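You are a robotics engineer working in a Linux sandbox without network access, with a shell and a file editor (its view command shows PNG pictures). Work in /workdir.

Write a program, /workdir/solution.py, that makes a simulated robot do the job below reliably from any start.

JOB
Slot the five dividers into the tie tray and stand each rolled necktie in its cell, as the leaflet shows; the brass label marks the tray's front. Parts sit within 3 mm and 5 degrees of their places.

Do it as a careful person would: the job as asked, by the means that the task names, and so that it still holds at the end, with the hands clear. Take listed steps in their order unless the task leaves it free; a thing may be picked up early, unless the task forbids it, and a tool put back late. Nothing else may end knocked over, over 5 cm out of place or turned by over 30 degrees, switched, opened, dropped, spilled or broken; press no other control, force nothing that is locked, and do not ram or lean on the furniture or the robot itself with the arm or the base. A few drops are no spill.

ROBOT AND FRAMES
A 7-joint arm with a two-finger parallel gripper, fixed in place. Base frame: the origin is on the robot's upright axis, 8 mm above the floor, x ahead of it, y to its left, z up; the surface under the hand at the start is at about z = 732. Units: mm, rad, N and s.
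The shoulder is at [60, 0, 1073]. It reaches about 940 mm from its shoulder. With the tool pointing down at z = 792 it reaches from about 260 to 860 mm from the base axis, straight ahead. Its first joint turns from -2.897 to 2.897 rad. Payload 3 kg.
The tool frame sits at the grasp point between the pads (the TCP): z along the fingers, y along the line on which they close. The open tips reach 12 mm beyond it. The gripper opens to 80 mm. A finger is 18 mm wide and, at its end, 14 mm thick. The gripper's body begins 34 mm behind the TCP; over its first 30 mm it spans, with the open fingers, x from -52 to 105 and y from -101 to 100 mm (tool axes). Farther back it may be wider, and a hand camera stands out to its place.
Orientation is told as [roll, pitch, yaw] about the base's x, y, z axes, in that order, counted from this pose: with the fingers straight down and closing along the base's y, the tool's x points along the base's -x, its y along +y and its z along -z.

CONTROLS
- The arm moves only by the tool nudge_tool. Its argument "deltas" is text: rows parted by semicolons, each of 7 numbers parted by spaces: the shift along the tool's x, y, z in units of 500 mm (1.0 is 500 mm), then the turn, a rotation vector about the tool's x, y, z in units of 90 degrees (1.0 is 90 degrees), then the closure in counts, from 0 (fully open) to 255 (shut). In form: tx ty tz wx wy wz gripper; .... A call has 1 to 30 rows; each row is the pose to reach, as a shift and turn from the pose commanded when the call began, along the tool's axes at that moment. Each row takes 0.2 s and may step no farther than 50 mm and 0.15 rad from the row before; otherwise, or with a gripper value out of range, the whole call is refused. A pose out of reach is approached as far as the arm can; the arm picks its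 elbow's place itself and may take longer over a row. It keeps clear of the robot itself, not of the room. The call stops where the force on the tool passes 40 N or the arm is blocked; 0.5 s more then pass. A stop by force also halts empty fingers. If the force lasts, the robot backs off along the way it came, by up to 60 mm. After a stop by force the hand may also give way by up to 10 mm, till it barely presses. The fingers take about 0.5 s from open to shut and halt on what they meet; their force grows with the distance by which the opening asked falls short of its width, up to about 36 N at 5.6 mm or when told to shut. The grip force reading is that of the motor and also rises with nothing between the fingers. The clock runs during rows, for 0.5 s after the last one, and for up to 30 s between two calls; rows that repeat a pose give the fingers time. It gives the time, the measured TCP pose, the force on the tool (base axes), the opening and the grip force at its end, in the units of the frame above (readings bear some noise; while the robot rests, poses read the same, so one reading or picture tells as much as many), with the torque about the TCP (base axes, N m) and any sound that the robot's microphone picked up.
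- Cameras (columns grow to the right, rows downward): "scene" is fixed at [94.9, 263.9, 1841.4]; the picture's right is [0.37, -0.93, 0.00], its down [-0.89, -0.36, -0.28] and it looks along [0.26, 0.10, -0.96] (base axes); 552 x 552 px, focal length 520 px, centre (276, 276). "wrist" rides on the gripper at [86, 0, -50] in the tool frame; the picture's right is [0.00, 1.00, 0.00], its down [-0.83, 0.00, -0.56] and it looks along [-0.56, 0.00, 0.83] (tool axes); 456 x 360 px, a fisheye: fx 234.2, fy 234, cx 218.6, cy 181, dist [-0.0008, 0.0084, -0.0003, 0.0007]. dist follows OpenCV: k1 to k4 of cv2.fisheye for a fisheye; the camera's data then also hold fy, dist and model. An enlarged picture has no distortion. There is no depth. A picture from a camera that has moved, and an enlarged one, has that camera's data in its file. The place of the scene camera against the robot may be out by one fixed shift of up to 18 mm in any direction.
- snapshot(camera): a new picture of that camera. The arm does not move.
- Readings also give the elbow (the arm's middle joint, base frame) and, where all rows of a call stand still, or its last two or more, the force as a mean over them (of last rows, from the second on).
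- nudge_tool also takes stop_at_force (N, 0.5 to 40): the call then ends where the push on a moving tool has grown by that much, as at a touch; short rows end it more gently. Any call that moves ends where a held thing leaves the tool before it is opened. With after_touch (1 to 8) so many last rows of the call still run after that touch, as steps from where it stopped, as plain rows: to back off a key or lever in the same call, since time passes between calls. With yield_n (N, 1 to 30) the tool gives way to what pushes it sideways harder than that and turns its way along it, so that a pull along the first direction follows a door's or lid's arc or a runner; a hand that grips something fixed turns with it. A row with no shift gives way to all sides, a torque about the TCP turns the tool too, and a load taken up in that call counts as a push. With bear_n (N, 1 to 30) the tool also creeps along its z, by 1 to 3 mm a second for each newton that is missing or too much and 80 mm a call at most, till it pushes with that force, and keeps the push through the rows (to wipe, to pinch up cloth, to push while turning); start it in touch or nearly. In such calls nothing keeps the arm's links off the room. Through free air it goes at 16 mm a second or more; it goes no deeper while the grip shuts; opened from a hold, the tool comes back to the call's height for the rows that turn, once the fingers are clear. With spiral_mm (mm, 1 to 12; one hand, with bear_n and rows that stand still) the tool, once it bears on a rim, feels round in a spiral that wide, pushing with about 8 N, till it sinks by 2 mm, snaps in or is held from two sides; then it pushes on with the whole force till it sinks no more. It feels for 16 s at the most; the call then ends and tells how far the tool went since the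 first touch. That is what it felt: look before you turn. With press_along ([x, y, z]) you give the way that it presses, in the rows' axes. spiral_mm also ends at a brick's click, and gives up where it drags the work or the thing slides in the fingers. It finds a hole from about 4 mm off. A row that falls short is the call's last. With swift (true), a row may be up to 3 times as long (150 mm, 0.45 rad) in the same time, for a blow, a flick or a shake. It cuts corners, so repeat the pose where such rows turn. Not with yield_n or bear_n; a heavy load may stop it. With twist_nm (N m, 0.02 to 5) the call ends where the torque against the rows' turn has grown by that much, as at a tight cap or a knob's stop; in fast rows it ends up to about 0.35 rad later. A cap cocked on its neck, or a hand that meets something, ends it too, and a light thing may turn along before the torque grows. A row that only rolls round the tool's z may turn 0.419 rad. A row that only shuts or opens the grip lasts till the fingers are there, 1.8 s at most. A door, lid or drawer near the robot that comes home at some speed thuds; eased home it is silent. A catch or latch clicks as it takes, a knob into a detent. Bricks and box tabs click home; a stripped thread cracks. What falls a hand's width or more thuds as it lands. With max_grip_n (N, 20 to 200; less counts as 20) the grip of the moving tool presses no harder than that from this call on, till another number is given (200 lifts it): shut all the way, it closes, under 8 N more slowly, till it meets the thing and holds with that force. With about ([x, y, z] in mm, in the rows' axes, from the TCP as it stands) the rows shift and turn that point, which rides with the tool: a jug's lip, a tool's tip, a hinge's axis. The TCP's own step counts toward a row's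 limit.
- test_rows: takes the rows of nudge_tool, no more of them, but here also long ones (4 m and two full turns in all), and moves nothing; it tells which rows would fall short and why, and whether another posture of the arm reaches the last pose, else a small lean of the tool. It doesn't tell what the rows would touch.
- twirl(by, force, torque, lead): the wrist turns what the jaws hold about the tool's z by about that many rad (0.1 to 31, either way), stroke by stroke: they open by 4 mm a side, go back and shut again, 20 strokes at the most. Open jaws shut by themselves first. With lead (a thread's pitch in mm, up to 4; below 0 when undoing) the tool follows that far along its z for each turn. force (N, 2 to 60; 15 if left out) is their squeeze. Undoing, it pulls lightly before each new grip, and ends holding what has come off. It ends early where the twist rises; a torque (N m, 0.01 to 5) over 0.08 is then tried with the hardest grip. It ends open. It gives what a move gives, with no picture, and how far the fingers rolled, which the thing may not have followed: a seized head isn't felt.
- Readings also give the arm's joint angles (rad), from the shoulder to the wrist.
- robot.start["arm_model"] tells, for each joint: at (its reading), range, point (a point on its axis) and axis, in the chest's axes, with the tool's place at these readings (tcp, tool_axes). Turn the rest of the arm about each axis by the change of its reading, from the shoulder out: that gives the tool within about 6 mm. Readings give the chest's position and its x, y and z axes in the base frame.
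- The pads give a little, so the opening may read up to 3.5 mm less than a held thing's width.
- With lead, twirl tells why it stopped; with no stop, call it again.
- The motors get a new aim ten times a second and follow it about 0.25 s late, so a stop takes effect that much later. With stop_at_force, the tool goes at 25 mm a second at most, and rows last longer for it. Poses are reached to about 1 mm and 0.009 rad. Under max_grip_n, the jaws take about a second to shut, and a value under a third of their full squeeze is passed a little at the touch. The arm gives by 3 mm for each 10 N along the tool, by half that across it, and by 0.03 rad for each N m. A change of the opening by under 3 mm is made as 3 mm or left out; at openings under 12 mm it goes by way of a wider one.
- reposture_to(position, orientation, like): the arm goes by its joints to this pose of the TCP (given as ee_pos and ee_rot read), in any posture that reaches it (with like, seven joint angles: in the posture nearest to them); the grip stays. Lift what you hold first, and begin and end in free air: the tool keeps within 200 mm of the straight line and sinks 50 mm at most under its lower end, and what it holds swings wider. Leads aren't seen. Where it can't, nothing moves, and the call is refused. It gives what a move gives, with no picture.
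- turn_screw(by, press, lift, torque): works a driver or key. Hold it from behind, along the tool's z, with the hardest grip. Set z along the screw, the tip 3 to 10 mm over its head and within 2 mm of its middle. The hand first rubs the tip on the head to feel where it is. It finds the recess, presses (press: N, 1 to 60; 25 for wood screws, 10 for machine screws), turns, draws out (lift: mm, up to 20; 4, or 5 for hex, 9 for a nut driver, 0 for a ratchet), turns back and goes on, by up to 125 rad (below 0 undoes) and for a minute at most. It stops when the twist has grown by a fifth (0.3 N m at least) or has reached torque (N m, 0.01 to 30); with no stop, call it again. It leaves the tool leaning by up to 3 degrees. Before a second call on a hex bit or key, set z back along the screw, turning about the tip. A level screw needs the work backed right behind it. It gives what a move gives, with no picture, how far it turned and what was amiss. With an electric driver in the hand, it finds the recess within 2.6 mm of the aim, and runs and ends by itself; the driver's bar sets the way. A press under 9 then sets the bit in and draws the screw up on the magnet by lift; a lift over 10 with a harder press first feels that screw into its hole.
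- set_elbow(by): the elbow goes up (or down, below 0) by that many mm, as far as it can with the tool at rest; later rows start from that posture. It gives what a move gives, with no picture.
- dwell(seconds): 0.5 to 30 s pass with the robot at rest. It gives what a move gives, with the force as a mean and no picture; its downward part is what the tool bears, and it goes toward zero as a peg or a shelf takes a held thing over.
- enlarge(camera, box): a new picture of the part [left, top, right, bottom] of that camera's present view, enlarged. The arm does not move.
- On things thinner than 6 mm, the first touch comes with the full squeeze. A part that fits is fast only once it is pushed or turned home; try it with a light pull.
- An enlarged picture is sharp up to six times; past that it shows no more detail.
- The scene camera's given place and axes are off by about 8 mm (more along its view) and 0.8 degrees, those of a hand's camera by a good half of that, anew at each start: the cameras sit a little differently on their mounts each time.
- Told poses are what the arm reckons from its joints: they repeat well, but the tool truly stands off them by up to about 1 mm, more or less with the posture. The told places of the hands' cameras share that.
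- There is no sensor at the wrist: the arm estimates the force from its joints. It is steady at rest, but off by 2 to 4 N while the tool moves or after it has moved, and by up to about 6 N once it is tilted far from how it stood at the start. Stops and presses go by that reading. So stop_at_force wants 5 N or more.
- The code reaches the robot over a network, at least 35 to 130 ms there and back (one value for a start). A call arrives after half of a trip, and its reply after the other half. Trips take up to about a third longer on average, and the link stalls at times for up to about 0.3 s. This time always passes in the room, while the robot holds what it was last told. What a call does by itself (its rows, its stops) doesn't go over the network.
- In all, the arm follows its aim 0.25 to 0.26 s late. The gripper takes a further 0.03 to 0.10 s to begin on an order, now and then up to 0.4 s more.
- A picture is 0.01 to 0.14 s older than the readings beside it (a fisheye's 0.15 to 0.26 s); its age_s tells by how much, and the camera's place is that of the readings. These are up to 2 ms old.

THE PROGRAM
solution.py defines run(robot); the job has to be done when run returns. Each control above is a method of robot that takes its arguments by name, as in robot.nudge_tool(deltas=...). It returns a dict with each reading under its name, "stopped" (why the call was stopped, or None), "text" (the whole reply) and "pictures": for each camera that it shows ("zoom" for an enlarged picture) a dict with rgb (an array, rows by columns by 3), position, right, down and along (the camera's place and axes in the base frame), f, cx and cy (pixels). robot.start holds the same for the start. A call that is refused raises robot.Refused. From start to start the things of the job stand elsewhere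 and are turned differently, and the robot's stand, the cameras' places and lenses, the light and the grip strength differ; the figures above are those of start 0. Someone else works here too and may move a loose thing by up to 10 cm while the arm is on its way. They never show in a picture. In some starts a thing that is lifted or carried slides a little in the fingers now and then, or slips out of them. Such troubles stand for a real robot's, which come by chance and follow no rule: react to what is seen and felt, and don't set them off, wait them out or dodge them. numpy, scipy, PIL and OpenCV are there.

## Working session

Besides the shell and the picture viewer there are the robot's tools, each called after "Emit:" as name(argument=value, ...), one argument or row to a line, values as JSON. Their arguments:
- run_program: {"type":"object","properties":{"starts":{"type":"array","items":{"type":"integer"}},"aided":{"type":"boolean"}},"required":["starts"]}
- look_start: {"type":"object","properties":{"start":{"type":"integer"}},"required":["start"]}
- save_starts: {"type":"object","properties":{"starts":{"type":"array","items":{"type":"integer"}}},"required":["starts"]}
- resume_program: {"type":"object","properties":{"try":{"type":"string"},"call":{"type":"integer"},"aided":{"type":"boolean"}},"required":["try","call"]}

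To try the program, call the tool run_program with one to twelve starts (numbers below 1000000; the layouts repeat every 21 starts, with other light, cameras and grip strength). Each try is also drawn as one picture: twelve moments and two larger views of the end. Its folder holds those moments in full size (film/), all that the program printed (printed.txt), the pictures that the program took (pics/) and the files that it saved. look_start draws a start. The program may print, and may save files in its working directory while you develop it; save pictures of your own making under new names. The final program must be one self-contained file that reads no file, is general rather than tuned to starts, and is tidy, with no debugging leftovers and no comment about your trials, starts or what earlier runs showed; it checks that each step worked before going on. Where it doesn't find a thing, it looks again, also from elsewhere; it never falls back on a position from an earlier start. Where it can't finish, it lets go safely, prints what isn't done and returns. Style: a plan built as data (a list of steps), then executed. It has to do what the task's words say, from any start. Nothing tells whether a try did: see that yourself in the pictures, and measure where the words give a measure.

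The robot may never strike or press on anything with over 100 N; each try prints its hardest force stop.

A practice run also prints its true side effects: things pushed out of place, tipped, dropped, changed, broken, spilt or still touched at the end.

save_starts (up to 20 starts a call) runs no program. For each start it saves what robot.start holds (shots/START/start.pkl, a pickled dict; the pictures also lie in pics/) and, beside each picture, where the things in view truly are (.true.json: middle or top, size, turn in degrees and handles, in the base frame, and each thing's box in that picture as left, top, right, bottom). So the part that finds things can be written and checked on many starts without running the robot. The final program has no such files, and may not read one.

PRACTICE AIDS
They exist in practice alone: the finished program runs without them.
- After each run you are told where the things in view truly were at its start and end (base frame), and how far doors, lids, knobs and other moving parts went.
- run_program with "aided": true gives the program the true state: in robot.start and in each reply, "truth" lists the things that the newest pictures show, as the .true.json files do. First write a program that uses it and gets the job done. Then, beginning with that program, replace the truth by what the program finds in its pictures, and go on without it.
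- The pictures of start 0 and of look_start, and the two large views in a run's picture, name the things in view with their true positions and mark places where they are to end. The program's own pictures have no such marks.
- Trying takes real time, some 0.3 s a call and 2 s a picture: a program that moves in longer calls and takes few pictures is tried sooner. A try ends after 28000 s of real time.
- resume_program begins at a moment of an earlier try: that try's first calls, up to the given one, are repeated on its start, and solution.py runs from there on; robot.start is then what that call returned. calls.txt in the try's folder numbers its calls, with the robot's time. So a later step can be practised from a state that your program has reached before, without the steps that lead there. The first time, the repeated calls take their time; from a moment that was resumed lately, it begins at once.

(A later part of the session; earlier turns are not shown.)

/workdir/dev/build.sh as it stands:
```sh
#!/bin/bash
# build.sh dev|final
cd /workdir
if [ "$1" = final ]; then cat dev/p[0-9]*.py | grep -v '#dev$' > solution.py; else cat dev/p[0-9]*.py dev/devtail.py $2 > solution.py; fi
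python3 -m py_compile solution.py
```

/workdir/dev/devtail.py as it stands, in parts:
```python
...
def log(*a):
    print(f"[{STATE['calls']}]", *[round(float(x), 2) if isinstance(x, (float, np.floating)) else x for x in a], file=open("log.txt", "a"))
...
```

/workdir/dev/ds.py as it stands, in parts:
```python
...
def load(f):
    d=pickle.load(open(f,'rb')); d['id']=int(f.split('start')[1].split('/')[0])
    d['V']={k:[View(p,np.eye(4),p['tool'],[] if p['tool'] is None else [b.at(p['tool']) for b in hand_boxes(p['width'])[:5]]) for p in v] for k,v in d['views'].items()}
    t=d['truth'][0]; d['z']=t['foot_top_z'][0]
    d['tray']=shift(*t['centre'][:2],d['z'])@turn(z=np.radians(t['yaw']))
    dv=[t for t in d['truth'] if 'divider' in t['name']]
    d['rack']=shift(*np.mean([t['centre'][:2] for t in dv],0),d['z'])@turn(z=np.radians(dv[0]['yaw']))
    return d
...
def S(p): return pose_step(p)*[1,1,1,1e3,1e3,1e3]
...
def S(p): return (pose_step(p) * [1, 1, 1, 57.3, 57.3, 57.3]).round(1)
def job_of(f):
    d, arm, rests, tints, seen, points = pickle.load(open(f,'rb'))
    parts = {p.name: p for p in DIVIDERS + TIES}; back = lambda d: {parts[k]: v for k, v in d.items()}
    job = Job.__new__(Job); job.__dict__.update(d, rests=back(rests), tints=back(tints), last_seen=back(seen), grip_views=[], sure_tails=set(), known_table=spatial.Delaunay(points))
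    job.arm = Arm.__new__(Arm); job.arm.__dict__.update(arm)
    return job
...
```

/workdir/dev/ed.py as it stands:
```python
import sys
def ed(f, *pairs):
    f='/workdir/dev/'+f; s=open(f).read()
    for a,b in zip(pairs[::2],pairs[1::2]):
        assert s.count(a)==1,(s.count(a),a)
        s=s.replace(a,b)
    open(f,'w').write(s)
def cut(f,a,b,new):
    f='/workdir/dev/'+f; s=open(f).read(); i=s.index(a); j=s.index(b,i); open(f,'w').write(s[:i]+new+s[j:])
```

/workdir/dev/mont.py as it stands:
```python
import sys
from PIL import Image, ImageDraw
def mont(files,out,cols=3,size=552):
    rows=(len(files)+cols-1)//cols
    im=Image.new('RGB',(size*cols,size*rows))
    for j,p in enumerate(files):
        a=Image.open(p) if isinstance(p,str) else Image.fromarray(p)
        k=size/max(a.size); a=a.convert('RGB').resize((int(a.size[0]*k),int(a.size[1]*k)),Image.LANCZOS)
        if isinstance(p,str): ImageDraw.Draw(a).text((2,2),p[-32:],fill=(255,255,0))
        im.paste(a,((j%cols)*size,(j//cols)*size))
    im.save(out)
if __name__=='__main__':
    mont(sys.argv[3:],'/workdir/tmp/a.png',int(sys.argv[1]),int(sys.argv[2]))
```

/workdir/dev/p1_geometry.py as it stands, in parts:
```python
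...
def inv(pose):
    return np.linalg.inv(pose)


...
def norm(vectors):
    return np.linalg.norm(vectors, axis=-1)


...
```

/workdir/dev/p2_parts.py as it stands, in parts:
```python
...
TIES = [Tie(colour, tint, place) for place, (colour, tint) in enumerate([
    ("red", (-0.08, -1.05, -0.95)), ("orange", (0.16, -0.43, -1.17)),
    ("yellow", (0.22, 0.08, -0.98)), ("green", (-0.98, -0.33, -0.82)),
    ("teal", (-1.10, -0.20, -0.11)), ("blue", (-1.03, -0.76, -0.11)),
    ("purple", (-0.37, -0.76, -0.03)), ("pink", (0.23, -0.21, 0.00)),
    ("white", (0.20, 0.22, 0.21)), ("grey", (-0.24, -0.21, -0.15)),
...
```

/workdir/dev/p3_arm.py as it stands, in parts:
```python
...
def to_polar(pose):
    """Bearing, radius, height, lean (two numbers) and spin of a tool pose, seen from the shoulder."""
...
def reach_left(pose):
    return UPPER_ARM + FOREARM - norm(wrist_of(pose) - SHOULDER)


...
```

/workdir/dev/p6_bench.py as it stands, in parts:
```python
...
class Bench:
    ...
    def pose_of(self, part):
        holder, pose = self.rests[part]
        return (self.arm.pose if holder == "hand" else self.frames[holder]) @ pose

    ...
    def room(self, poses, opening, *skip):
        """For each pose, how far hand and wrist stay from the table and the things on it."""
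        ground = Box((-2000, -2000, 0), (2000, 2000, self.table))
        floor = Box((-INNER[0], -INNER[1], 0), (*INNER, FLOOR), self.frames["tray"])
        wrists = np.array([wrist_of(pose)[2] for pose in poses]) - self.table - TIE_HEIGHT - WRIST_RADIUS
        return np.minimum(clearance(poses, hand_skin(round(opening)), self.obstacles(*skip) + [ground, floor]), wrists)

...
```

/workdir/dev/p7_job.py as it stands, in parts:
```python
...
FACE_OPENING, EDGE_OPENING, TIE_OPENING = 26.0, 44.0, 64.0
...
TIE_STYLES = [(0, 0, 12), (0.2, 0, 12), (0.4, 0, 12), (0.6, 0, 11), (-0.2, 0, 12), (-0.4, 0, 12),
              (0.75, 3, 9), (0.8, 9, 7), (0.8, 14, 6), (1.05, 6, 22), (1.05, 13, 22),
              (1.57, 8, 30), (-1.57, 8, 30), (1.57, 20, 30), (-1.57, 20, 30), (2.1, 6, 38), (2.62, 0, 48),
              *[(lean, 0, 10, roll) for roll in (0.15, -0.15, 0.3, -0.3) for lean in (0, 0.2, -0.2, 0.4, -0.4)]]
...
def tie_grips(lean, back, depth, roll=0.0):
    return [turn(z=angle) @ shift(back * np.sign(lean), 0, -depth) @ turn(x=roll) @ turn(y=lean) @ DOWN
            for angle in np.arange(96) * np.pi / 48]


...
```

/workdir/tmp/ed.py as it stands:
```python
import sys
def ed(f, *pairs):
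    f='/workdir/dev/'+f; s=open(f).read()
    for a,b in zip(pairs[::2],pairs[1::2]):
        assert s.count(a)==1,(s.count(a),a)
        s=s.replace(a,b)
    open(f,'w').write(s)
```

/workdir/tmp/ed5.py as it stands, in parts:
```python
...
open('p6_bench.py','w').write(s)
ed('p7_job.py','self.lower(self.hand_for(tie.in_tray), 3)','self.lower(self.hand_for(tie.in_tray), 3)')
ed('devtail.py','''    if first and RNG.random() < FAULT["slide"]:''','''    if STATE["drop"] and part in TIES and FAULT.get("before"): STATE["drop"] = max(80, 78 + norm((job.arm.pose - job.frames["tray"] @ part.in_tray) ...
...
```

Emit:
run_program(
  starts=[336,337,338,339,340,341,343,345,348,350,351,353],
  aided=true,
)

```text
start 336: the program ran to its end; ended at 834 s after 635 calls; force stops 0; side effects: none; picture: runs/033_start336/film.png
truly, at the start (base frame, mm): tie tray middle [449.0, 371.0, 762.0], turned -54.0 degrees; long divider middle [248.0, 684.0, 765.0], turned -39.0 degrees; long divider middle [278.0, 722.0, 765.0], turned -39.0 degrees; short divider middle [158.0, 571.0, 765.0], turned -39.0 degrees; short divider middle [188.0, 609.0, 765.0], turned -39.0 degrees; short divider middle [218.0, 647.0, 765.0], turned -39.0 degrees; rolled necktie middle [671.0, -14.0, 773.0], turned -22.0 degrees; rolled necktie middle [784.0, 22.0, 773.0], turned 18.0 degrees; rolled necktie middle [676.0, 375.0, 773.0], turned 8.0 degrees; rolled necktie middle [327.0, 261.0, 773.0], turned 137.0 degrees; rolled necktie middle [685.0, 191.0, 773.0], turned 21.0 degrees; rolled necktie middle [481.0, 149.0, 773.0], turned 39.0 degrees; rolled necktie middle [581.0, 189.0, 773.0], turned -131.0 degrees; rolled necktie middle [754.0, 277.0, 773.0], turned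 -137.0 degrees; rolled necktie middle [800.0, 216.0, 773.0], turned -70.0 degrees; rolled necktie middle [539.0, 93.0, 773.0], turned 18.0 degrees
truly, at the end (base frame, mm): tie tray middle [448.0, 364.0, 762.0], turned -53.0 degrees; long divider middle [476.0, 385.0, 765.0], turned -53.0 degrees; long divider middle [421.0, 345.0, 765.0], turned -53.0 degrees; short divider middle [490.0, 311.0, 765.0], turned -143.0 degrees; short divider middle [448.0, 365.0, 765.0], turned -143.0 degrees; short divider middle [408.0, 420.0, 765.0], turned -143.0 degrees; rolled necktie middle [442.0, 488.0, 779.0], turned -53.0 degrees; rolled necktie middle [483.0, 433.0, 779.0], turned -55.0 degrees; rolled necktie middle [524.0, 378.0, 779.0], turned -55.0 degrees; rolled necktie middle [565.0, 324.0, 779.0], turned -53.0 degrees; rolled necktie middle [388.0, 447.0, 779.0], turned -53.0 degrees; rolled necktie middle [428.0, 394.0, 779.0], turned -50.0 degrees; rolled necktie middle [470.0, 339.0, 779.0], turned -52.0 degrees; rolled necktie middle [510.0, 285.0, 779.0], turned -52.0 degrees; rolled necktie middle [333.0, 406.0, 779.0], turned -52.0 degrees; rolled necktie middle [374.0, 351.0, 779.0], turned -53.0 degrees
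slot in the back long divider: the back long divider has slid in the fingers
stand the blue tie in its cell: the blue tie has slipped out of the fingers
Done.
worst dividers [1.1 0.  0. ] ties [2.3 3.  0. ]

start 337: the program ran to its end; ended at 659 s after 496 calls; force stops 0; side effects: none; picture: runs/033_start337/film.png
truly, at the start (base frame, mm): tie tray middle [421.0, 576.0, 759.0], turned -37.0 degrees; long divider middle [130.0, 700.0, 762.0], turned -35.0 degrees; long divider middle [158.0, 740.0, 762.0], turned -35.0 degrees; short divider middle [47.0, 583.0, 762.0], turned -35.0 degrees; short divider middle [75.0, 622.0, 762.0], turned -35.0 degrees; short divider middle [102.0, 661.0, 762.0], turned -35.0 degrees; rolled necktie middle [606.0, 189.0, 770.0], turned 45.0 degrees; rolled necktie middle [716.0, 219.0, 770.0], turned 31.0 degrees; rolled necktie middle [591.0, 456.0, 770.0], turned -110.0 degrees; rolled necktie middle [660.0, 110.0, 770.0], turned -153.0 degrees; rolled necktie middle [808.0, 426.0, 770.0], turned -41.0 degrees; rolled necktie middle [764.0, 361.0, 770.0], turned -151.0 degrees; rolled necktie middle [498.0, 353.0, 770.0], turned 62.0 degrees; rolled necktie middle [705.0, 538.0, 770.0], turned -153.0 degrees; rolled necktie middle [488.0, 190.0, 770.0], turned -69.0 degrees; rolled necktie middle [567.0, 284.0, 770.0], turned 17.0 degrees
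truly, at the end (base frame, mm): tie tray middle [421.0, 571.0, 759.0], turned -36.0 degrees; long divider middle [441.0, 600.0, 762.0], turned -36.0 degrees; long divider middle [401.0, 545.0, 762.0], turned -36.0 degrees; short divider middle [476.0, 532.0, 762.0], turned -126.0 degrees; short divider middle [421.0, 572.0, 762.0], turned -126.0 degrees; short divider middle [366.0, 612.0, 762.0], turned -126.0 degrees; rolled necktie middle [379.0, 688.0, 776.0], turned -37.0 degrees; rolled necktie middle [435.0, 647.0, 776.0], turned -37.0 degrees; rolled necktie middle [488.0, 608.0, 776.0], turned -34.0 degrees; rolled necktie middle [543.0, 568.0, 776.0], turned -36.0 degrees; rolled necktie middle [339.0, 632.0, 776.0], turned -37.0 degrees; rolled necktie middle [395.0, 592.0, 776.0], turned -35.0 degrees; rolled necktie middle [449.0, 552.0, 776.0], turned -36.0 degrees; rolled necktie middle [503.0, 513.0, 776.0], turned -35.0 degrees; rolled necktie middle [300.0, 578.0, 776.0], turned -35.0 degrees; rolled necktie middle [355.0, 537.0, 776.0], turned -36.0 degrees
Done.
worst dividers [0.9 0.  0. ] ties [1.6 2.  0. ]

start 338: the program ran to its end; ended at 712 s after 528 calls; force stops 0; side effects: none; picture: runs/033_start338/film.png
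truly, at the start (base frame, mm): tie tray middle [453.0, 469.0, 762.0], turned -45.0 degrees; long divider middle [221.0, 682.0, 765.0], turned -58.0 degrees; long divider middle [262.0, 708.0, 765.0], turned -58.0 degrees; short divider middle [100.0, 605.0, 765.0], turned -58.0 degrees; short divider middle [140.0, 631.0, 765.0], turned -58.0 degrees; short divider middle [181.0, 657.0, 765.0], turned -58.0 degrees; rolled necktie middle [634.0, 358.0, 773.0], turned 41.0 degrees; rolled necktie middle [602.0, 99.0, 773.0], turned -151.0 degrees; rolled necktie middle [845.0, 192.0, 773.0], turned -11.0 degrees; rolled necktie middle [370.0, 313.0, 773.0], turned 66.0 degrees; rolled necktie middle [718.0, 325.0, 773.0], turned -107.0 degrees; rolled necktie middle [786.0, 21.0, 773.0], turned -131.0 degrees; rolled necktie middle [798.0, 370.0, 773.0], turned -133.0 degrees; rolled necktie middle [614.0, 531.0, 773.0], turned 147.0 degrees; rolled necktie middle [523.0, 178.0, 773.0], turned 179.0 degrees; rolled necktie middle [680.0, 187.0, 773.0], turned 20.0 degrees
truly, at the end (base frame, mm): tie tray middle [450.0, 462.0, 762.0], turned -45.0 degrees; long divider middle [475.0, 487.0, 765.0], turned -45.0 degrees; long divider middle [427.0, 439.0, 765.0], turned -45.0 degrees; short divider middle [499.0, 414.0, 765.0], turned -135.0 degrees; short divider middle [451.0, 463.0, 765.0], turned -135.0 degrees; short divider middle [403.0, 511.0, 765.0], turned -135.0 degrees; rolled necktie middle [426.0, 584.0, 779.0], turned -44.0 degrees; rolled necktie middle [475.0, 536.0, 779.0], turned -44.0 degrees; rolled necktie middle [524.0, 487.0, 779.0], turned -45.0 degrees; rolled necktie middle [572.0, 438.0, 779.0], turned -45.0 degrees; rolled necktie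 middle [379.0, 536.0, 779.0], turned -44.0 degrees; rolled necktie middle [427.0, 489.0, 779.0], turned -44.0 degrees; rolled necktie middle [475.0, 439.0, 779.0], turned -44.0 degrees; rolled necktie middle [522.0, 390.0, 779.0], turned -45.0 degrees; rolled necktie middle [331.0, 487.0, 779.0], turned -45.0 degrees; rolled necktie middle [380.0, 438.0, 779.0], turned -45.0 degrees
Done.
worst dividers [0.7 0.  0. ] ties [2.3 1.  0. ]

start 339: the program ran to its end; ended at 699 s after 524 calls; force stops 0; side effects: none; picture: runs/033_start339/film.png
truly, at the start (base frame, mm): tie tray middle [480.0, 406.0, 767.0], turned 52.0 degrees; long divider middle [269.0, 677.0, 770.0], turned -55.0 degrees; long divider middle [309.0, 704.0, 770.0], turned -55.0 degrees; short divider middle [151.0, 595.0, 770.0], turned -55.0 degrees; short divider middle [190.0, 622.0, 770.0], turned -55.0 degrees; short divider middle [230.0, 649.0, 770.0], turned -55.0 degrees; rolled necktie middle [764.0, -15.0, 778.0], turned -46.0 degrees; rolled necktie middle [711.0, 78.0, 778.0], turned 46.0 degrees; rolled necktie middle [839.0, 237.0, 778.0], turned -24.0 degrees; rolled necktie middle [624.0, 119.0, 778.0], turned 78.0 degrees; rolled necktie middle [905.0, 126.0, 778.0], turned -146.0 degrees; rolled necktie middle [710.0, 242.0, 778.0], turned -56.0 degrees; rolled necktie middle [528.0, 199.0, 778.0], turned 29.0 degrees; rolled necktie middle [660.0, 304.0, 778.0], turned 56.0 degrees; rolled necktie middle [552.0, 69.0, 778.0], turned 109.0 degrees; rolled necktie middle [606.0, 225.0, 778.0], turned 65.0 degrees
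truly, at the end (base frame, mm): tie tray middle [476.0, 401.0, 767.0], turned 51.0 degrees; long divider middle [449.0, 424.0, 770.0], turned -129.0 degrees; long divider middle [502.0, 381.0, 770.0], turned -129.0 degrees; short divider middle [518.0, 455.0, 770.0], turned -39.0 degrees; short divider middle [475.0, 403.0, 770.0], turned -39.0 degrees; short divider middle [433.0, 350.0, 770.0], turned 141.0 degrees; rolled necktie middle [360.0, 366.0, 784.0], turned 51.0 degrees; rolled necktie middle [402.0, 420.0, 784.0], turned 50.0 degrees; rolled necktie middle [445.0, 473.0, 784.0], turned 51.0 degrees; rolled necktie middle [488.0, 524.0, 784.0], turned 50.0 degrees; rolled necktie middle [411.0, 323.0, 784.0], turned 53.0 degrees; rolled necktie middle [455.0, 376.0, 784.0], turned 51.0 degrees; rolled necktie middle [497.0, 428.0, 784.0], turned 50.0 degrees; rolled necktie middle [541.0, 481.0, 784.0], turned 50.0 degrees; rolled necktie middle [465.0, 279.0, 784.0], turned 49.0 degrees; rolled necktie middle [508.0, 333.0, 784.0], turned 49.0 degrees
stand the blue tie in its cell: the blue tie is not between the fingers
Done.
worst dividers [1.4 0.  0. ] ties [2.5 2.  0. ]

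start 340: the program ran to its end; ended at 681 s after 514 calls; force stops 0; side effects: none; picture: runs/033_start340/film.png
truly, at the start (base frame, mm): tie tray middle [400.0, 372.0, 758.0], turned -62.0 degrees; long divider middle [181.0, 648.0, 761.0], turned -30.0 degrees; long divider middle [204.0, 690.0, 761.0], turned -30.0 degrees; short divider middle [109.0, 523.0, 761.0], turned -30.0 degrees; short divider middle [133.0, 565.0, 761.0], turned -30.0 degrees; short divider middle [157.0, 607.0, 761.0], turned -30.0 degrees; rolled necktie middle [642.0, 60.0, 769.0], turned -102.0 degrees; rolled necktie middle [688.0, 132.0, 769.0], turned 56.0 degrees; rolled necktie middle [605.0, 168.0, 769.0], turned -24.0 degrees; rolled necktie middle [508.0, 133.0, 769.0], turned 106.0 degrees; rolled necktie middle [682.0, -90.0, 769.0], turned 39.0 degrees; rolled necktie middle [668.0, 387.0, 769.0], turned -8.0 degrees; rolled necktie middle [745.0, 244.0, 769.0], turned 90.0 degrees; rolled necktie middle [832.0, 440.0, 769.0], turned 172.0 degrees; rolled necktie middle [642.0, 261.0, 769.0], turned 139.0 degrees; rolled necktie middle [580.0, 475.0, 769.0], turned -73.0 degrees
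truly, at the end (base frame, mm): tie tray middle [397.0, 362.0, 758.0], turned -62.0 degrees; long divider middle [428.0, 378.0, 761.0], turned -62.0 degrees; long divider middle [368.0, 347.0, 761.0], turned -62.0 degrees; short divider middle [429.0, 302.0, 761.0], turned -152.0 degrees; short divider middle [398.0, 363.0, 761.0], turned -152.0 degrees; short divider middle [366.0, 423.0, 761.0], turned -152.0 degrees; rolled necktie middle [410.0, 486.0, 775.0], turned -61.0 degrees; rolled necktie middle [442.0, 424.0, 775.0], turned -64.0 degrees; rolled necktie middle [475.0, 364.0, 775.0], turned -62.0 degrees; rolled necktie middle [505.0, 306.0, 775.0], turned -63.0 degrees; rolled necktie middle [350.0, 453.0, 775.0], turned -63.0 degrees; rolled necktie middle [382.0, 392.0, 775.0], turned -62.0 degrees; rolled necktie middle [414.0, 332.0, 775.0], turned -62.0 degrees; rolled necktie middle [446.0, 272.0, 775.0], turned -63.0 degrees; rolled necktie middle [289.0, 422.0, 775.0], turned -62.0 degrees; rolled necktie middle [322.0, 362.0, 775.0], turned -61.0 degrees
Done.
worst dividers [0.9 0.  0. ] ties [1.9 2.  0. ]

start 341: the program ran to its end; ended at 618 s after 486 calls; force stops 0; side effects: none; picture: runs/033_start341/film.png
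truly, at the start (base frame, mm): tie tray middle [415.0, 449.0, 755.0], turned -44.0 degrees; long divider middle [190.0, 702.0, 758.0], turned -32.0 degrees; long divider middle [215.0, 743.0, 758.0], turned -32.0 degrees; short divider middle [114.0, 579.0, 758.0], turned -32.0 degrees; short divider middle [140.0, 620.0, 758.0], turned -32.0 degrees; short divider middle [165.0, 661.0, 758.0], turned -32.0 degrees; rolled necktie middle [690.0, 421.0, 766.0], turned 46.0 degrees; rolled necktie middle [710.0, 188.0, 766.0], turned 55.0 degrees; rolled necktie middle [640.0, 26.0, 766.0], turned -89.0 degrees; rolled necktie middle [246.0, 390.0, 766.0], turned 118.0 degrees; rolled necktie middle [649.0, 278.0, 766.0], turned -66.0 degrees; rolled necktie middle [813.0, 268.0, 766.0], turned 71.0 degrees; rolled necktie middle [573.0, 314.0, 766.0], turned 58.0 degrees; rolled necktie middle [596.0, 542.0, 766.0], turned 27.0 degrees; rolled necktie middle [517.0, 181.0, 766.0], turned -28.0 degrees; rolled necktie middle [436.0, 651.0, 766.0], turned 103.0 degrees
truly, at the end (base frame, mm): tie tray middle [412.0, 443.0, 755.0], turned -46.0 degrees; long divider middle [437.0, 468.0, 758.0], turned -46.0 degrees; long divider middle [389.0, 420.0, 758.0], turned -46.0 degrees; short divider middle [460.0, 395.0, 758.0], turned -136.0 degrees; short divider middle [413.0, 444.0, 758.0], turned -136.0 degrees; short divider middle [365.0, 492.0, 758.0], turned -136.0 degrees; rolled necktie middle [391.0, 565.0, 772.0], turned -45.0 degrees; rolled necktie middle [438.0, 515.0, 772.0], turned -46.0 degrees; rolled necktie middle [485.0, 468.0, 772.0], turned -44.0 degrees; rolled necktie middle [533.0, 419.0, 772.0], turned -46.0 degrees; rolled necktie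 middle [342.0, 518.0, 772.0], turned -45.0 degrees; rolled necktie middle [390.0, 468.0, 772.0], turned -46.0 degrees; rolled necktie middle [438.0, 420.0, 772.0], turned -46.0 degrees; rolled necktie middle [486.0, 371.0, 772.0], turned -46.0 degrees; rolled necktie middle [294.0, 469.0, 772.0], turned -45.0 degrees; rolled necktie middle [341.0, 420.0, 772.0], turned -46.0 degrees
Done.
worst dividers [0.8 0.  0. ] ties [2.5 2.  0. ]

start 343: the program ran to its end; ended at 677 s after 531 calls; force stops 0; side effects: none; picture: runs/033_start343/film.png
truly, at the start (base frame, mm): tie tray middle [315.0, 520.0, 749.0], turned -135.0 degrees; long divider middle [179.0, 786.0, 752.0], turned -69.0 degrees; long divider middle [224.0, 803.0, 752.0], turned -69.0 degrees; short divider middle [44.0, 735.0, 752.0], turned -69.0 degrees; short divider middle [89.0, 752.0, 752.0], turned -69.0 degrees; short divider middle [134.0, 769.0, 752.0], turned -69.0 degrees; rolled necktie middle [781.0, 368.0, 760.0], turned 106.0 degrees; rolled necktie middle [541.0, 56.0, 760.0], turned 127.0 degrees; rolled necktie middle [455.0, 403.0, 760.0], turned 143.0 degrees; rolled necktie middle [300.0, 227.0, 760.0], turned 64.0 degrees; rolled necktie middle [555.0, 269.0, 760.0], turned -88.0 degrees; rolled necktie middle [595.0, 392.0, 760.0], turned 123.0 degrees; rolled necktie middle [393.0, 340.0, 760.0], turned -179.0 degrees; rolled necktie middle [669.0, 85.0, 760.0], turned -156.0 degrees; rolled necktie middle [439.0, 256.0, 760.0], turned 99.0 degrees; rolled necktie middle [543.0, 470.0, 760.0], turned 12.0 degrees
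truly, at the end (base frame, mm): tie tray middle [313.0, 516.0, 749.0], turned -134.0 degrees; long divider middle [338.0, 492.0, 752.0], turned -134.0 degrees; long divider middle [289.0, 539.0, 752.0], turned -134.0 degrees; short divider middle [266.0, 467.0, 752.0], turned -44.0 degrees; short divider middle [314.0, 516.0, 752.0], turned -44.0 degrees; short divider middle [361.0, 564.0, 752.0], turned -44.0 degrees; rolled necktie middle [433.0, 542.0, 766.0], turned -134.0 degrees; rolled necktie middle [387.0, 494.0, 766.0], turned -133.0 degrees; rolled necktie middle [340.0, 445.0, 766.0], turned -133.0 degrees; rolled necktie middle [291.0, 397.0, 766.0], turned -134.0 degrees; rolled necktie middle [384.0, 589.0, 766.0], turned -134.0 degrees; rolled necktie middle [337.0, 542.0, 766.0], turned -134.0 degrees; rolled necktie middle [290.0, 492.0, 766.0], turned -133.0 degrees; rolled necktie middle [243.0, 443.0, 766.0], turned -133.0 degrees; rolled necktie middle [336.0, 637.0, 766.0], turned -135.0 degrees; rolled necktie middle [288.0, 588.0, 766.0], turned -135.0 degrees
Done.
worst dividers [0.8 0.  0. ] ties [2.4 1.  0. ]

start 345: the program ran to its end; ended at 704 s after 537 calls; force stops 0; side effects: none; picture: runs/033_start345/film.png
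truly, at the start (base frame, mm): tie tray middle [489.0, 375.0, 762.0], turned -51.0 degrees; long divider middle [292.0, 637.0, 765.0], turned -60.0 degrees; long divider middle [334.0, 661.0, 765.0], turned -60.0 degrees; short divider middle [168.0, 564.0, 765.0], turned -60.0 degrees; short divider middle [209.0, 588.0, 765.0], turned -60.0 degrees; short divider middle [251.0, 613.0, 765.0], turned -60.0 degrees; rolled necktie middle [860.0, 115.0, 773.0], turned -94.0 degrees; rolled necktie middle [758.0, 189.0, 773.0], turned -129.0 degrees; rolled necktie middle [878.0, 368.0, 773.0], turned -24.0 degrees; rolled necktie middle [575.0, 36.0, 773.0], turned 66.0 degrees; rolled necktie middle [796.0, 298.0, 773.0], turned 26.0 degrees; rolled necktie middle [817.0, 6.0, 773.0], turned -79.0 degrees; rolled necktie middle [258.0, 381.0, 773.0], turned 79.0 degrees; rolled necktie middle [656.0, 433.0, 773.0], turned 33.0 degrees; rolled necktie middle [383.0, 263.0, 773.0], turned 132.0 degrees; rolled necktie middle [654.0, 223.0, 773.0], turned -30.0 degrees
truly, at the end (base frame, mm): tie tray middle [489.0, 372.0, 762.0], turned -52.0 degrees; long divider middle [516.0, 393.0, 765.0], turned -52.0 degrees; long divider middle [463.0, 351.0, 765.0], turned -52.0 degrees; short divider middle [532.0, 318.0, 765.0], turned -142.0 degrees; short divider middle [490.0, 373.0, 765.0], turned -142.0 degrees; short divider middle [448.0, 426.0, 765.0], turned -142.0 degrees; rolled necktie middle [480.0, 496.0, 779.0], turned -50.0 degrees; rolled necktie middle [522.0, 442.0, 779.0], turned -49.0 degrees; rolled necktie middle [565.0, 387.0, 779.0], turned -51.0 degrees; rolled necktie middle [606.0, 334.0, 779.0], turned -51.0 degrees; rolled necktie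 middle [427.0, 452.0, 779.0], turned -52.0 degrees; rolled necktie middle [469.0, 400.0, 779.0], turned -52.0 degrees; rolled necktie middle [512.0, 346.0, 779.0], turned -52.0 degrees; rolled necktie middle [552.0, 292.0, 779.0], turned -52.0 degrees; rolled necktie middle [372.0, 410.0, 779.0], turned -53.0 degrees; rolled necktie middle [417.0, 358.0, 779.0], turned -52.0 degrees
Done.
worst dividers [1.1 0.  0. ] ties [1.8 3.  0. ]

start 348: the program ran to its end; ended at 690 s after 508 calls; force stops 0; side effects: none; picture: runs/033_start348/film.png
truly, at the start (base frame, mm): tie tray middle [362.0, 569.0, 750.0], turned 140.0 degrees; long divider middle [119.0, 762.0, 753.0], turned -56.0 degrees; long divider middle [159.0, 789.0, 753.0], turned -56.0 degrees; short divider middle [1.0, 681.0, 753.0], turned -56.0 degrees; short divider middle [40.0, 708.0, 753.0], turned -56.0 degrees; short divider middle [80.0, 735.0, 753.0], turned -56.0 degrees; rolled necktie middle [348.0, 331.0, 761.0], turned -96.0 degrees; rolled necktie middle [734.0, 268.0, 761.0], turned 55.0 degrees; rolled necktie middle [646.0, 517.0, 761.0], turned -2.0 degrees; rolled necktie middle [593.0, 342.0, 761.0], turned -69.0 degrees; rolled necktie middle [474.0, 219.0, 761.0], turned -117.0 degrees; rolled necktie middle [665.0, 95.0, 761.0], turned 156.0 degrees; rolled necktie middle [561.0, 263.0, 761.0], turned 67.0 degrees; rolled necktie middle [477.0, 359.0, 761.0], turned -32.0 degrees; rolled necktie middle [541.0, 433.0, 761.0], turned -150.0 degrees; rolled necktie middle [786.0, 491.0, 761.0], turned 153.0 degrees
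truly, at the end (base frame, mm): tie tray middle [361.0, 559.0, 750.0], turned 141.0 degrees; long divider middle [339.0, 532.0, 753.0], turned -39.0 degrees; long divider middle [382.0, 585.0, 753.0], turned -39.0 degrees; short divider middle [307.0, 602.0, 753.0], turned -129.0 degrees; short divider middle [360.0, 559.0, 753.0], turned -129.0 degrees; short divider middle [413.0, 516.0, 753.0], turned -129.0 degrees; rolled necktie middle [396.0, 441.0, 767.0], turned 140.0 degrees; rolled necktie middle [343.0, 485.0, 767.0], turned 140.0 degrees; rolled necktie middle [290.0, 528.0, 767.0], turned 139.0 degrees; rolled necktie middle [237.0, 571.0, 767.0], turned 141.0 degrees; rolled necktie middle [440.0, 494.0, 767.0], turned 142.0 degrees; rolled necktie middle [388.0, 537.0, 767.0], turned 142.0 degrees; rolled necktie middle [334.0, 581.0, 767.0], turned 139.0 degrees; rolled necktie middle [281.0, 624.0, 767.0], turned 141.0 degrees; rolled necktie middle [483.0, 547.0, 767.0], turned 141.0 degrees; rolled necktie middle [430.0, 590.0, 767.0], turned 139.0 degrees
stand the red tie in its cell: the red tie is not between the fingers
Done.
worst dividers [1.1 0.  0. ] ties [1.9 2.  0. ]

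start 350: the program ran to its end; ended at 614 s after 476 calls; force stops 0; side effects: none; picture: runs/033_start350/film.png
truly, at the start (base frame, mm): tie tray middle [521.0, 351.0, 765.0], turned -50.0 degrees; long divider middle [324.0, 654.0, 768.0], turned -40.0 degrees; long divider middle [354.0, 691.0, 768.0], turned -40.0 degrees; short divider middle [231.0, 544.0, 768.0], turned -40.0 degrees; short divider middle [262.0, 581.0, 768.0], turned -40.0 degrees; short divider middle [293.0, 617.0, 768.0], turned -40.0 degrees; rolled necktie middle [786.0, 223.0, 776.0], turned -176.0 degrees; rolled necktie middle [771.0, 1.0, 776.0], turned -91.0 degrees; rolled necktie middle [636.0, 184.0, 776.0], turned -156.0 degrees; rolled necktie middle [453.0, 182.0, 776.0], turned 146.0 degrees; rolled necktie middle [636.0, 59.0, 776.0], turned 139.0 degrees; rolled necktie middle [883.0, 97.0, 776.0], turned 31.0 degrees; rolled necktie middle [581.0, 124.0, 776.0], turned 162.0 degrees; rolled necktie middle [945.0, 229.0, 776.0], turned 51.0 degrees; rolled necktie middle [663.0, -27.0, 776.0], turned -127.0 degrees; rolled necktie middle [683.0, 439.0, 776.0], turned -53.0 degrees
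truly, at the end (base frame, mm): tie tray middle [518.0, 348.0, 765.0], turned -51.0 degrees; long divider middle [545.0, 370.0, 768.0], turned -51.0 degrees; long divider middle [492.0, 328.0, 768.0], turned -51.0 degrees; short divider middle [561.0, 296.0, 768.0], turned -141.0 degrees; short divider middle [519.0, 349.0, 768.0], turned -141.0 degrees; short divider middle [476.0, 402.0, 768.0], turned -141.0 degrees; rolled necktie middle [507.0, 472.0, 782.0], turned -49.0 degrees; rolled necktie middle [551.0, 419.0, 782.0], turned -50.0 degrees; rolled necktie middle [593.0, 366.0, 782.0], turned -49.0 degrees; rolled necktie middle [635.0, 313.0, 782.0], turned -50.0 degrees; rolled necktie middle [454.0, 429.0, 782.0], turned -51.0 degrees; rolled necktie middle [498.0, 376.0, 782.0], turned -55.0 degrees; rolled necktie middle [540.0, 323.0, 782.0], turned -49.0 degrees; rolled necktie middle [945.0, 229.0, 776.0], turned 51.0 degrees; rolled necktie middle [663.0, -27.0, 776.0], turned -127.0 degrees; rolled necktie middle [683.0, 439.0, 776.0], turned -53.0 degrees
stand the pink tie in its cell: the hand cannot get at the pink tie
stand the pink tie in its cell: the hand cannot get at the pink tie
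stand the pink tie in its cell: the hand cannot get at the pink tie
stand the pink tie in its cell: the hand cannot get at the pink tie
stand the pink tie in its cell: the hand cannot get at the pink tie
stand the pink tie in its cell: the hand cannot get at the pink tie
Not done: stand the pink tie in its cell; stand the white tie in its cell; stand the grey tie in its cell; stand the brown tie in its cell; check the filled tray; take the hand away
worst dividers [0.8 0.  0. ] ties [69.1  4.   0. ]

start 351: the program ran to its end; ended at 628 s after 469 calls; force stops 0; side effects: none; picture: runs/033_start351/film.png
truly, at the start (base frame, mm): tie tray middle [313.0, 538.0, 763.0], turned -51.0 degrees; long divider middle [124.0, 794.0, 766.0], turned -48.0 degrees; long divider middle [160.0, 826.0, 766.0], turned -48.0 degrees; short divider middle [16.0, 698.0, 766.0], turned -48.0 degrees; short divider middle [52.0, 730.0, 766.0], turned -48.0 degrees; short divider middle [88.0, 762.0, 766.0], turned -48.0 degrees; rolled necktie middle [778.0, 348.0, 774.0], turned -3.0 degrees; rolled necktie middle [415.0, 228.0, 774.0], turned -127.0 degrees; rolled necktie middle [648.0, 396.0, 774.0], turned -34.0 degrees; rolled necktie middle [514.0, 431.0, 774.0], turned -152.0 degrees; rolled necktie middle [443.0, 313.0, 774.0], turned -58.0 degrees; rolled necktie middle [731.0, 197.0, 774.0], turned 91.0 degrees; rolled necktie middle [314.0, 288.0, 774.0], turned -35.0 degrees; rolled necktie middle [583.0, 491.0, 774.0], turned 174.0 degrees; rolled necktie middle [526.0, 167.0, 774.0], turned -162.0 degrees; rolled necktie middle [253.0, 343.0, 774.0], turned -125.0 degrees
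truly, at the end (base frame, mm): tie tray middle [311.0, 529.0, 763.0], turned -52.0 degrees; long divider middle [338.0, 551.0, 766.0], turned -52.0 degrees; long divider middle [285.0, 508.0, 766.0], turned -51.0 degrees; short divider middle [354.0, 476.0, 766.0], turned -142.0 degrees; short divider middle [311.0, 529.0, 766.0], turned -142.0 degrees; short divider middle [269.0, 583.0, 766.0], turned -142.0 degrees; rolled necktie middle [302.0, 651.0, 780.0], turned -50.0 degrees; rolled necktie middle [344.0, 599.0, 780.0], turned -51.0 degrees; rolled necktie middle [387.0, 545.0, 780.0], turned -52.0 degrees; rolled necktie middle [429.0, 492.0, 780.0], turned -50.0 degrees; rolled necktie middle [248.0, 610.0, 780.0], turned -51.0 degrees; rolled necktie middle [290.0, 556.0, 780.0], turned -52.0 degrees; rolled necktie middle [333.0, 503.0, 780.0], turned -51.0 degrees; rolled necktie middle [374.0, 450.0, 780.0], turned -51.0 degrees; rolled necktie middle [195.0, 568.0, 780.0], turned -51.0 degrees; rolled necktie middle [237.0, 514.0, 780.0], turned -50.0 degrees
Done.
worst dividers [1. 1. 0.] ties [1.2 2.  0. ]

start 353: the program ran to its end; ended at 652 s after 482 calls; force stops 0; side effects: none; picture: runs/033_start353/film.png
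truly, at the start (base frame, mm): tie tray middle [420.0, 483.0, 764.0], turned 49.0 degrees; long divider middle [170.0, 710.0, 767.0], turned -53.0 degrees; long divider middle [208.0, 739.0, 767.0], turned -53.0 degrees; short divider middle [55.0, 623.0, 767.0], turned -53.0 degrees; short divider middle [93.0, 652.0, 767.0], turned -53.0 degrees; short divider middle [131.0, 681.0, 767.0], turned -53.0 degrees; rolled necktie middle [571.0, 62.0, 775.0], turned 14.0 degrees; rolled necktie middle [673.0, -10.0, 775.0], turned 2.0 degrees; rolled necktie middle [650.0, 160.0, 775.0], turned 77.0 degrees; rolled necktie middle [407.0, 186.0, 775.0], turned -34.0 degrees; rolled necktie middle [807.0, 249.0, 775.0], turned 72.0 degrees; rolled necktie middle [516.0, 328.0, 775.0], turned -32.0 degrees; rolled necktie middle [520.0, 131.0, 775.0], turned 122.0 degrees; rolled necktie middle [661.0, 396.0, 775.0], turned -38.0 degrees; rolled necktie middle [779.0, 128.0, 775.0], turned -28.0 degrees; rolled necktie middle [644.0, 275.0, 775.0], turned -102.0 degrees
truly, at the end (base frame, mm): tie tray middle [415.0, 474.0, 764.0], turned 48.0 degrees; long divider middle [389.0, 498.0, 767.0], turned -132.0 degrees; long divider middle [440.0, 452.0, 767.0], turned -132.0 degrees; short divider middle [460.0, 526.0, 767.0], turned -42.0 degrees; short divider middle [415.0, 475.0, 767.0], turned -42.0 degrees; short divider middle [369.0, 425.0, 767.0], turned -42.0 degrees; rolled necktie middle [296.0, 445.0, 781.0], turned 48.0 degrees; rolled necktie middle [341.0, 497.0, 781.0], turned 47.0 degrees; rolled necktie middle [388.0, 545.0, 781.0], turned 47.0 degrees; rolled necktie middle [433.0, 597.0, 781.0], turned 48.0 degrees; rolled necktie middle [346.0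, 398.0, 781.0], turned 47.0 degrees; rolled necktie middle [392.0, 451.0, 781.0], turned 48.0 degrees; rolled necktie middle [438.0, 500.0, 781.0], turned 47.0 degrees; rolled necktie middle [483.0, 552.0, 781.0], turned 48.0 degrees; rolled necktie middle [397.0, 353.0, 781.0], turned 46.0 degrees; rolled necktie middle [443.0, 405.0, 781.0], turned 46.0 degrees
Done.
worst dividers [0.9 0.  0. ] ties [2.1 2.  0. ]
```

```bash
cd /workdir; cat > tmp/t41.py <<'E'
exec(open('/workdir/dev/ds.py').read())
job=job_of(sorted(glob.glob('runs/033_start350/state*.pkl'))[0])
tie=TIES[7]; here=job.pose_of(tie); print(S(here),job.table,'in leaflet',S(inv(job.frames['leaflet'])@here))
for st in TIE_STYLES[:17]+[(.7,14,6),(.9,14,6),(.8,18,6),(.8,14,2),(1.,16,8),(.9,18,8),(.7,18,4)]:
    G=[here@g for g in tie_grips(*st)]; g=max(G,key=reach_left)
    print(st,round(reach_left(g),1),to_polar(g)[3:],round(job.room([g],TIE_OPENING,tie)[0],1))
E
python3 tmp/t41.py; ls runs | grep -E "start(14|224|245|203|119|329)$"
```

```text
[944.7 229.3 806.4   0.   -0.   52.2] 746.3542109607959 in leaflet [297.5 -68.9  60.    0.   -0.  101.3]
(0, 0, 12) -110.0 [ 0.   -0.    0.66] 23.3
(0.2, 0, 12) -73.1 [ 0.   -0.2   3.14] -5.3
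(0.4, 0, 12) -43.1 [ 0.   -0.4   3.14] -4.7
(0.6, 0, 11) -22.1 [ 0.   -0.6   3.14] -3.7
(-0.2, 0, 12) -73.1 [ 0.  -0.2  0. ] -5.3
(-0.4, 0, 12) -43.1 [ 0.  -0.4  0. ] -4.7
(0.75, 3, 9) -10.1 [ 0.   -0.75  3.14] 4.5
(0.8, 9, 7) -2.3 [ 0.   -0.8   3.14] 11.7
(0.8, 14, 6) 2.8 [ 0.   -0.8   3.14] 16.1
(1.05, 6, 22) -9.2 [ 0.34 -0.99  3.47] -16.1
(1.05, 13, 22) -2.9 [ 0.35 -0.99  3.48] -15.5
(1.57, 8, 30) -9.6 [-0.4  -1.52  2.88] -29.9
(-1.57, 8, 30) -9.6 [-0.4  -1.52 -0.26] -77.0
(1.57, 20, 30) 1.6 [ 0.32 -1.54  3.35] -29.9
(-1.57, 20, 30) 1.6 [ 0.32 -1.54  0.2 ] -77.0
(2.1, 6, 38) -42.6 [ 0.01 -2.1   3.14] -176.2
(2.62, 0, 48) -142.5 [ 0.01 -2.62  3.14] -269.3
(0.7, 14, 6) -0.9 [ 0.   -0.7   3.14] 13.0
(0.9, 14, 6) 3.5 [-0.06 -0.9   3.08] -3.3
(0.8, 18, 6) 6.7 [ 0.   -0.8   3.14] 17.1
(0.8, 14, 2) 3.9 [ 0.   -0.8   3.14] 18.1
(1.0, 16, 8) 4.2 [ 0.27 -0.96  3.41] -6.2
(0.9, 18, 8) 6.7 [ 0.   -0.9   3.14] -6.3
(0.7, 18, 4) 3.5 [ 0.   -0.7   3.14] 17.1
010_start119
019_start14
020_start14
024_start14
024_start203
024_start224
025_start203
025_start224
026_start224
027_start224
028_start224
```

```bash
cd /workdir && python3 - <<'E'
import sys; sys.path.insert(0,'dev')
from ed import *
ed('p7_job.py','(0.8, 14, 6), (1.05','(0.8, 14, 6), (0.8, 16, 4), (0.8, 19, 4), (1.05')
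E
cat > tmp/cfg_far.py <<'E'
TIE_STYLES[:] = [s for s in TIE_STYLES if s not in [(0.75, 3, 9), (0.8, 9, 7), (0.8, 14, 6), (0.8, 16, 4)]]
E
dev/build.sh dev tmp/cfg_far.py
```

```text
(no output)
```

Emit:
run_program(
  starts=[350,245,355],
  aided=true,
)

```text
start 350: the program ran to its end; ended at 718 s after 530 calls; force stops 0; side effects: none; picture: runs/034_start350/film.png
truly, at the start (base frame, mm): tie tray middle [521.0, 351.0, 765.0], turned -50.0 degrees; long divider middle [324.0, 654.0, 768.0], turned -40.0 degrees; long divider middle [354.0, 691.0, 768.0], turned -40.0 degrees; short divider middle [231.0, 544.0, 768.0], turned -40.0 degrees; short divider middle [262.0, 581.0, 768.0], turned -40.0 degrees; short divider middle [293.0, 617.0, 768.0], turned -40.0 degrees; rolled necktie middle [786.0, 223.0, 776.0], turned -176.0 degrees; rolled necktie middle [771.0, 1.0, 776.0], turned -91.0 degrees; rolled necktie middle [636.0, 184.0, 776.0], turned -156.0 degrees; rolled necktie middle [453.0, 182.0, 776.0], turned 146.0 degrees; rolled necktie middle [636.0, 59.0, 776.0], turned 139.0 degrees; rolled necktie middle [883.0, 97.0, 776.0], turned 31.0 degrees; rolled necktie middle [581.0, 124.0, 776.0], turned 162.0 degrees; rolled necktie middle [945.0, 229.0, 776.0], turned 51.0 degrees; rolled necktie middle [663.0, -27.0, 776.0], turned -127.0 degrees; rolled necktie middle [683.0, 439.0, 776.0], turned -53.0 degrees
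truly, at the end (base frame, mm): tie tray middle [518.0, 349.0, 765.0], turned -51.0 degrees; long divider middle [545.0, 371.0, 768.0], turned -51.0 degrees; long divider middle [493.0, 328.0, 768.0], turned -51.0 degrees; short divider middle [562.0, 297.0, 768.0], turned -141.0 degrees; short divider middle [519.0, 349.0, 768.0], turned -141.0 degrees; short divider middle [476.0, 402.0, 768.0], turned -141.0 degrees; rolled necktie middle [507.0, 473.0, 782.0], turned -49.0 degrees; rolled necktie middle [551.0, 419.0, 782.0], turned -49.0 degrees; rolled necktie middle [593.0, 367.0, 782.0], turned -48.0 degrees; rolled necktie middle [636.0, 314.0, 782.0], turned -51.0 degrees; rolled necktie middle [455.0, 429.0, 782.0], turned -50.0 degrees; rolled necktie middle [498.0, 375.0, 782.0], turned -51.0 degrees; rolled necktie middle [541.0, 324.0, 782.0], turned -49.0 degrees; rolled necktie middle [584.0, 271.0, 782.0], turned -51.0 degrees; rolled necktie middle [402.0, 386.0, 782.0], turned -50.0 degrees; rolled necktie middle [445.0, 333.0, 782.0], turned -50.0 degrees
Done.
worst dividers [0.7 0.  0. ] ties [1.4 3.  0. ]

start 245: the program ran to its end; ended at 706 s after 556 calls; force stops 0; side effects: none; picture: runs/034_start245/film.png
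truly, at the start (base frame, mm): tie tray middle [521.0, 351.0, 757.0], turned -50.0 degrees; long divider middle [324.0, 654.0, 760.0], turned -40.0 degrees; long divider middle [354.0, 691.0, 760.0], turned -40.0 degrees; short divider middle [231.0, 544.0, 760.0], turned -40.0 degrees; short divider middle [262.0, 581.0, 760.0], turned -40.0 degrees; short divider middle [293.0, 618.0, 760.0], turned -40.0 degrees; rolled necktie middle [786.0, 223.0, 768.0], turned -176.0 degrees; rolled necktie middle [771.0, 1.0, 768.0], turned -91.0 degrees; rolled necktie middle [636.0, 184.0, 768.0], turned -156.0 degrees; rolled necktie middle [453.0, 182.0, 768.0], turned 146.0 degrees; rolled necktie middle [636.0, 59.0, 768.0], turned 139.0 degrees; rolled necktie middle [883.0, 97.0, 768.0], turned 31.0 degrees; rolled necktie middle [581.0, 124.0, 768.0], turned 162.0 degrees; rolled necktie middle [945.0, 229.0, 768.0], turned 51.0 degrees; rolled necktie middle [663.0, -26.0, 768.0], turned -127.0 degrees; rolled necktie middle [683.0, 439.0, 768.0], turned -53.0 degrees
truly, at the end (base frame, mm): tie tray middle [517.0, 348.0, 757.0], turned -50.0 degrees; long divider middle [543.0, 371.0, 760.0], turned -50.0 degrees; long divider middle [491.0, 327.0, 760.0], turned -50.0 degrees; short divider middle [561.0, 297.0, 760.0], turned -140.0 degrees; short divider middle [517.0, 349.0, 760.0], turned -140.0 degrees; short divider middle [474.0, 401.0, 760.0], turned -140.0 degrees; rolled necktie middle [503.0, 471.0, 774.0], turned -48.0 degrees; rolled necktie middle [548.0, 420.0, 774.0], turned -48.0 degrees; rolled necktie middle [591.0, 369.0, 774.0], turned -49.0 degrees; rolled necktie middle [634.0, 316.0, 774.0], turned -49.0 degrees; rolled necktie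 middle [452.0, 427.0, 774.0], turned -50.0 degrees; rolled necktie middle [496.0, 374.0, 774.0], turned -50.0 degrees; rolled necktie middle [540.0, 324.0, 774.0], turned -49.0 degrees; rolled necktie middle [584.0, 271.0, 774.0], turned -51.0 degrees; rolled necktie middle [400.0, 384.0, 774.0], turned -50.0 degrees; rolled necktie middle [444.0, 331.0, 774.0], turned -50.0 degrees
Done.
worst dividers [1. 0. 0.] ties [2.8 2.  0. ]

start 355: the program ran to its end; ended at 679 s after 519 calls; force stops 0; side effects: none; picture: runs/034_start355/film.png
truly, at the start (base frame, mm): tie tray middle [420.0, 404.0, 760.0], turned -44.0 degrees; long divider middle [226.0, 688.0, 763.0], turned -35.0 degrees; long divider middle [254.0, 727.0, 763.0], turned -35.0 degrees; short divider middle [144.0, 570.0, 763.0], turned -35.0 degrees; short divider middle [171.0, 609.0, 763.0], turned -35.0 degrees; short divider middle [199.0, 649.0, 763.0], turned -35.0 degrees; rolled necktie middle [667.0, 377.0, 771.0], turned 40.0 degrees; rolled necktie middle [608.0, 36.0, 771.0], turned 6.0 degrees; rolled necktie middle [776.0, 337.0, 771.0], turned 166.0 degrees; rolled necktie middle [452.0, 103.0, 771.0], turned 44.0 degrees; rolled necktie middle [693.0, -99.0, 771.0], turned -23.0 degrees; rolled necktie middle [834.0, 175.0, 771.0], turned -136.0 degrees; rolled necktie middle [661.0, 166.0, 771.0], turned -44.0 degrees; rolled necktie middle [575.0, 183.0, 771.0], turned 46.0 degrees; rolled necktie middle [489.0, 201.0, 771.0], turned -37.0 degrees; rolled necktie middle [742.0, 225.0, 771.0], turned 140.0 degrees
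truly, at the end (base frame, mm): tie tray middle [418.0, 400.0, 760.0], turned -45.0 degrees; long divider middle [443.0, 425.0, 763.0], turned -45.0 degrees; long divider middle [395.0, 377.0, 763.0], turned -45.0 degrees; short divider middle [467.0, 353.0, 763.0], turned -135.0 degrees; short divider middle [418.0, 401.0, 763.0], turned -135.0 degrees; short divider middle [371.0, 449.0, 763.0], turned -135.0 degrees; rolled necktie middle [394.0, 522.0, 777.0], turned -44.0 degrees; rolled necktie middle [442.0, 473.0, 777.0], turned -44.0 degrees; rolled necktie middle [490.0, 426.0, 777.0], turned -45.0 degrees; rolled necktie middle [539.0, 377.0, 777.0], turned -46.0 degrees; rolled necktie middle [346.0, 473.0, 777.0], turned -45.0 degrees; rolled necktie middle [395.0, 426.0, 777.0], turned -44.0 degrees; rolled necktie middle [444.0, 378.0, 777.0], turned -45.0 degrees; rolled necktie middle [491.0, 330.0, 777.0], turned -45.0 degrees; rolled necktie middle [299.0, 425.0, 777.0], turned -44.0 degrees; rolled necktie middle [346.0, 377.0, 777.0], turned -44.0 degrees
stand the teal tie in its cell: the teal tie has slipped out of the fingers
Done.
worst dividers [0.8 0.  0. ] ties [1.8 1.  0. ]
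```

```bash
cd /workdir; cat > tmp/seat2.py <<'E'
import re,glob,sys,numpy as np,pickle,os
np.set_printoptions(precision=2,suppress=True,linewidth=200)
num=lambda s:np.array([float(x) for x in s.split()])
Y=pickle.load(open('tmp/yaws.pkl','rb')) if os.path.exists('tmp/yaws.pkl') else {}
T=[];H=[];P=[];M1=[];M2=[]
for f in sorted(sum([glob.glob(f'/workdir/runs/{p}_*/log.txt') for p in sys.argv[1:]],[])):
    t=open(f).read()
    if '== check the filled' not in t: continue
    if f not in Y: Y[f]=[k for k in pickle.load(open(f.replace('log.txt','data.pkl'),'rb')) if k[0]=='sighttray'][-1][2]
    R=Y[f][:3,:3]; pre,post=t.split('== check the filled')
    et=num(re.findall(r'sight tray .*ERR\[(.*?)\]',post)[0])
    sec=np.array([num(x)[:3] for x in re.findall(r'SEAT \[(.*?)\]',post)[:10]])
    err=np.array([num(x) for x in re.findall(r'  tie .*ERR\[(.*?)\]',post)[:10]])
    first=np.array([num(re.findall(r'SEAT \[(.*?)\]',s)[-1])[:3] for s in pre.split('== stand')[1:11]])
    T.append(sec-(err-et)@R); M1.append(first); M2.append(sec)
pickle.dump(Y,open('tmp/yaws.pkl','wb'))
T,M1,M2=[np.array(x)[...,:2] for x in (T,M1,M2)]; print(len(T),'true mean',T.mean((0,1)),'sd',T.std((0,1)),'run-mean sd',T.mean(1).std(0),'top',np.sort(np.linalg.norm(T,axis=-1).ravel())[-10:])
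print(T.mean(0).T)
for n,M in (('first',M1),('final',M2),('avg',(M1+M2)/2)): print(n,'bias',(M-T).mean((0,1)),'sd',(M-T).std((0,1)))
E
python3 tmp/seat2.py 029 031 032 033 034
```

```text
33 true mean [0.03 0.17] sd [0.87 0.8 ] run-mean sd [0.52 0.48] top [2.29 2.3  2.33 2.42 2.45 2.5  2.51 2.65 2.83 2.94]
[[ 0.02  0.15  0.16  0.01  0.   -0.06 -0.03  0.14 -0.26  0.16]
 [ 0.07  0.28  0.32  0.04  0.36  0.14  0.15  0.12  0.22  0.  ]]
first bias [-0.03 -0.19] sd [0.71 0.64]
final bias [-0.06  0.26] sd [0.54 0.49]
avg bias [-0.04  0.04] sd [0.58 0.51]
```

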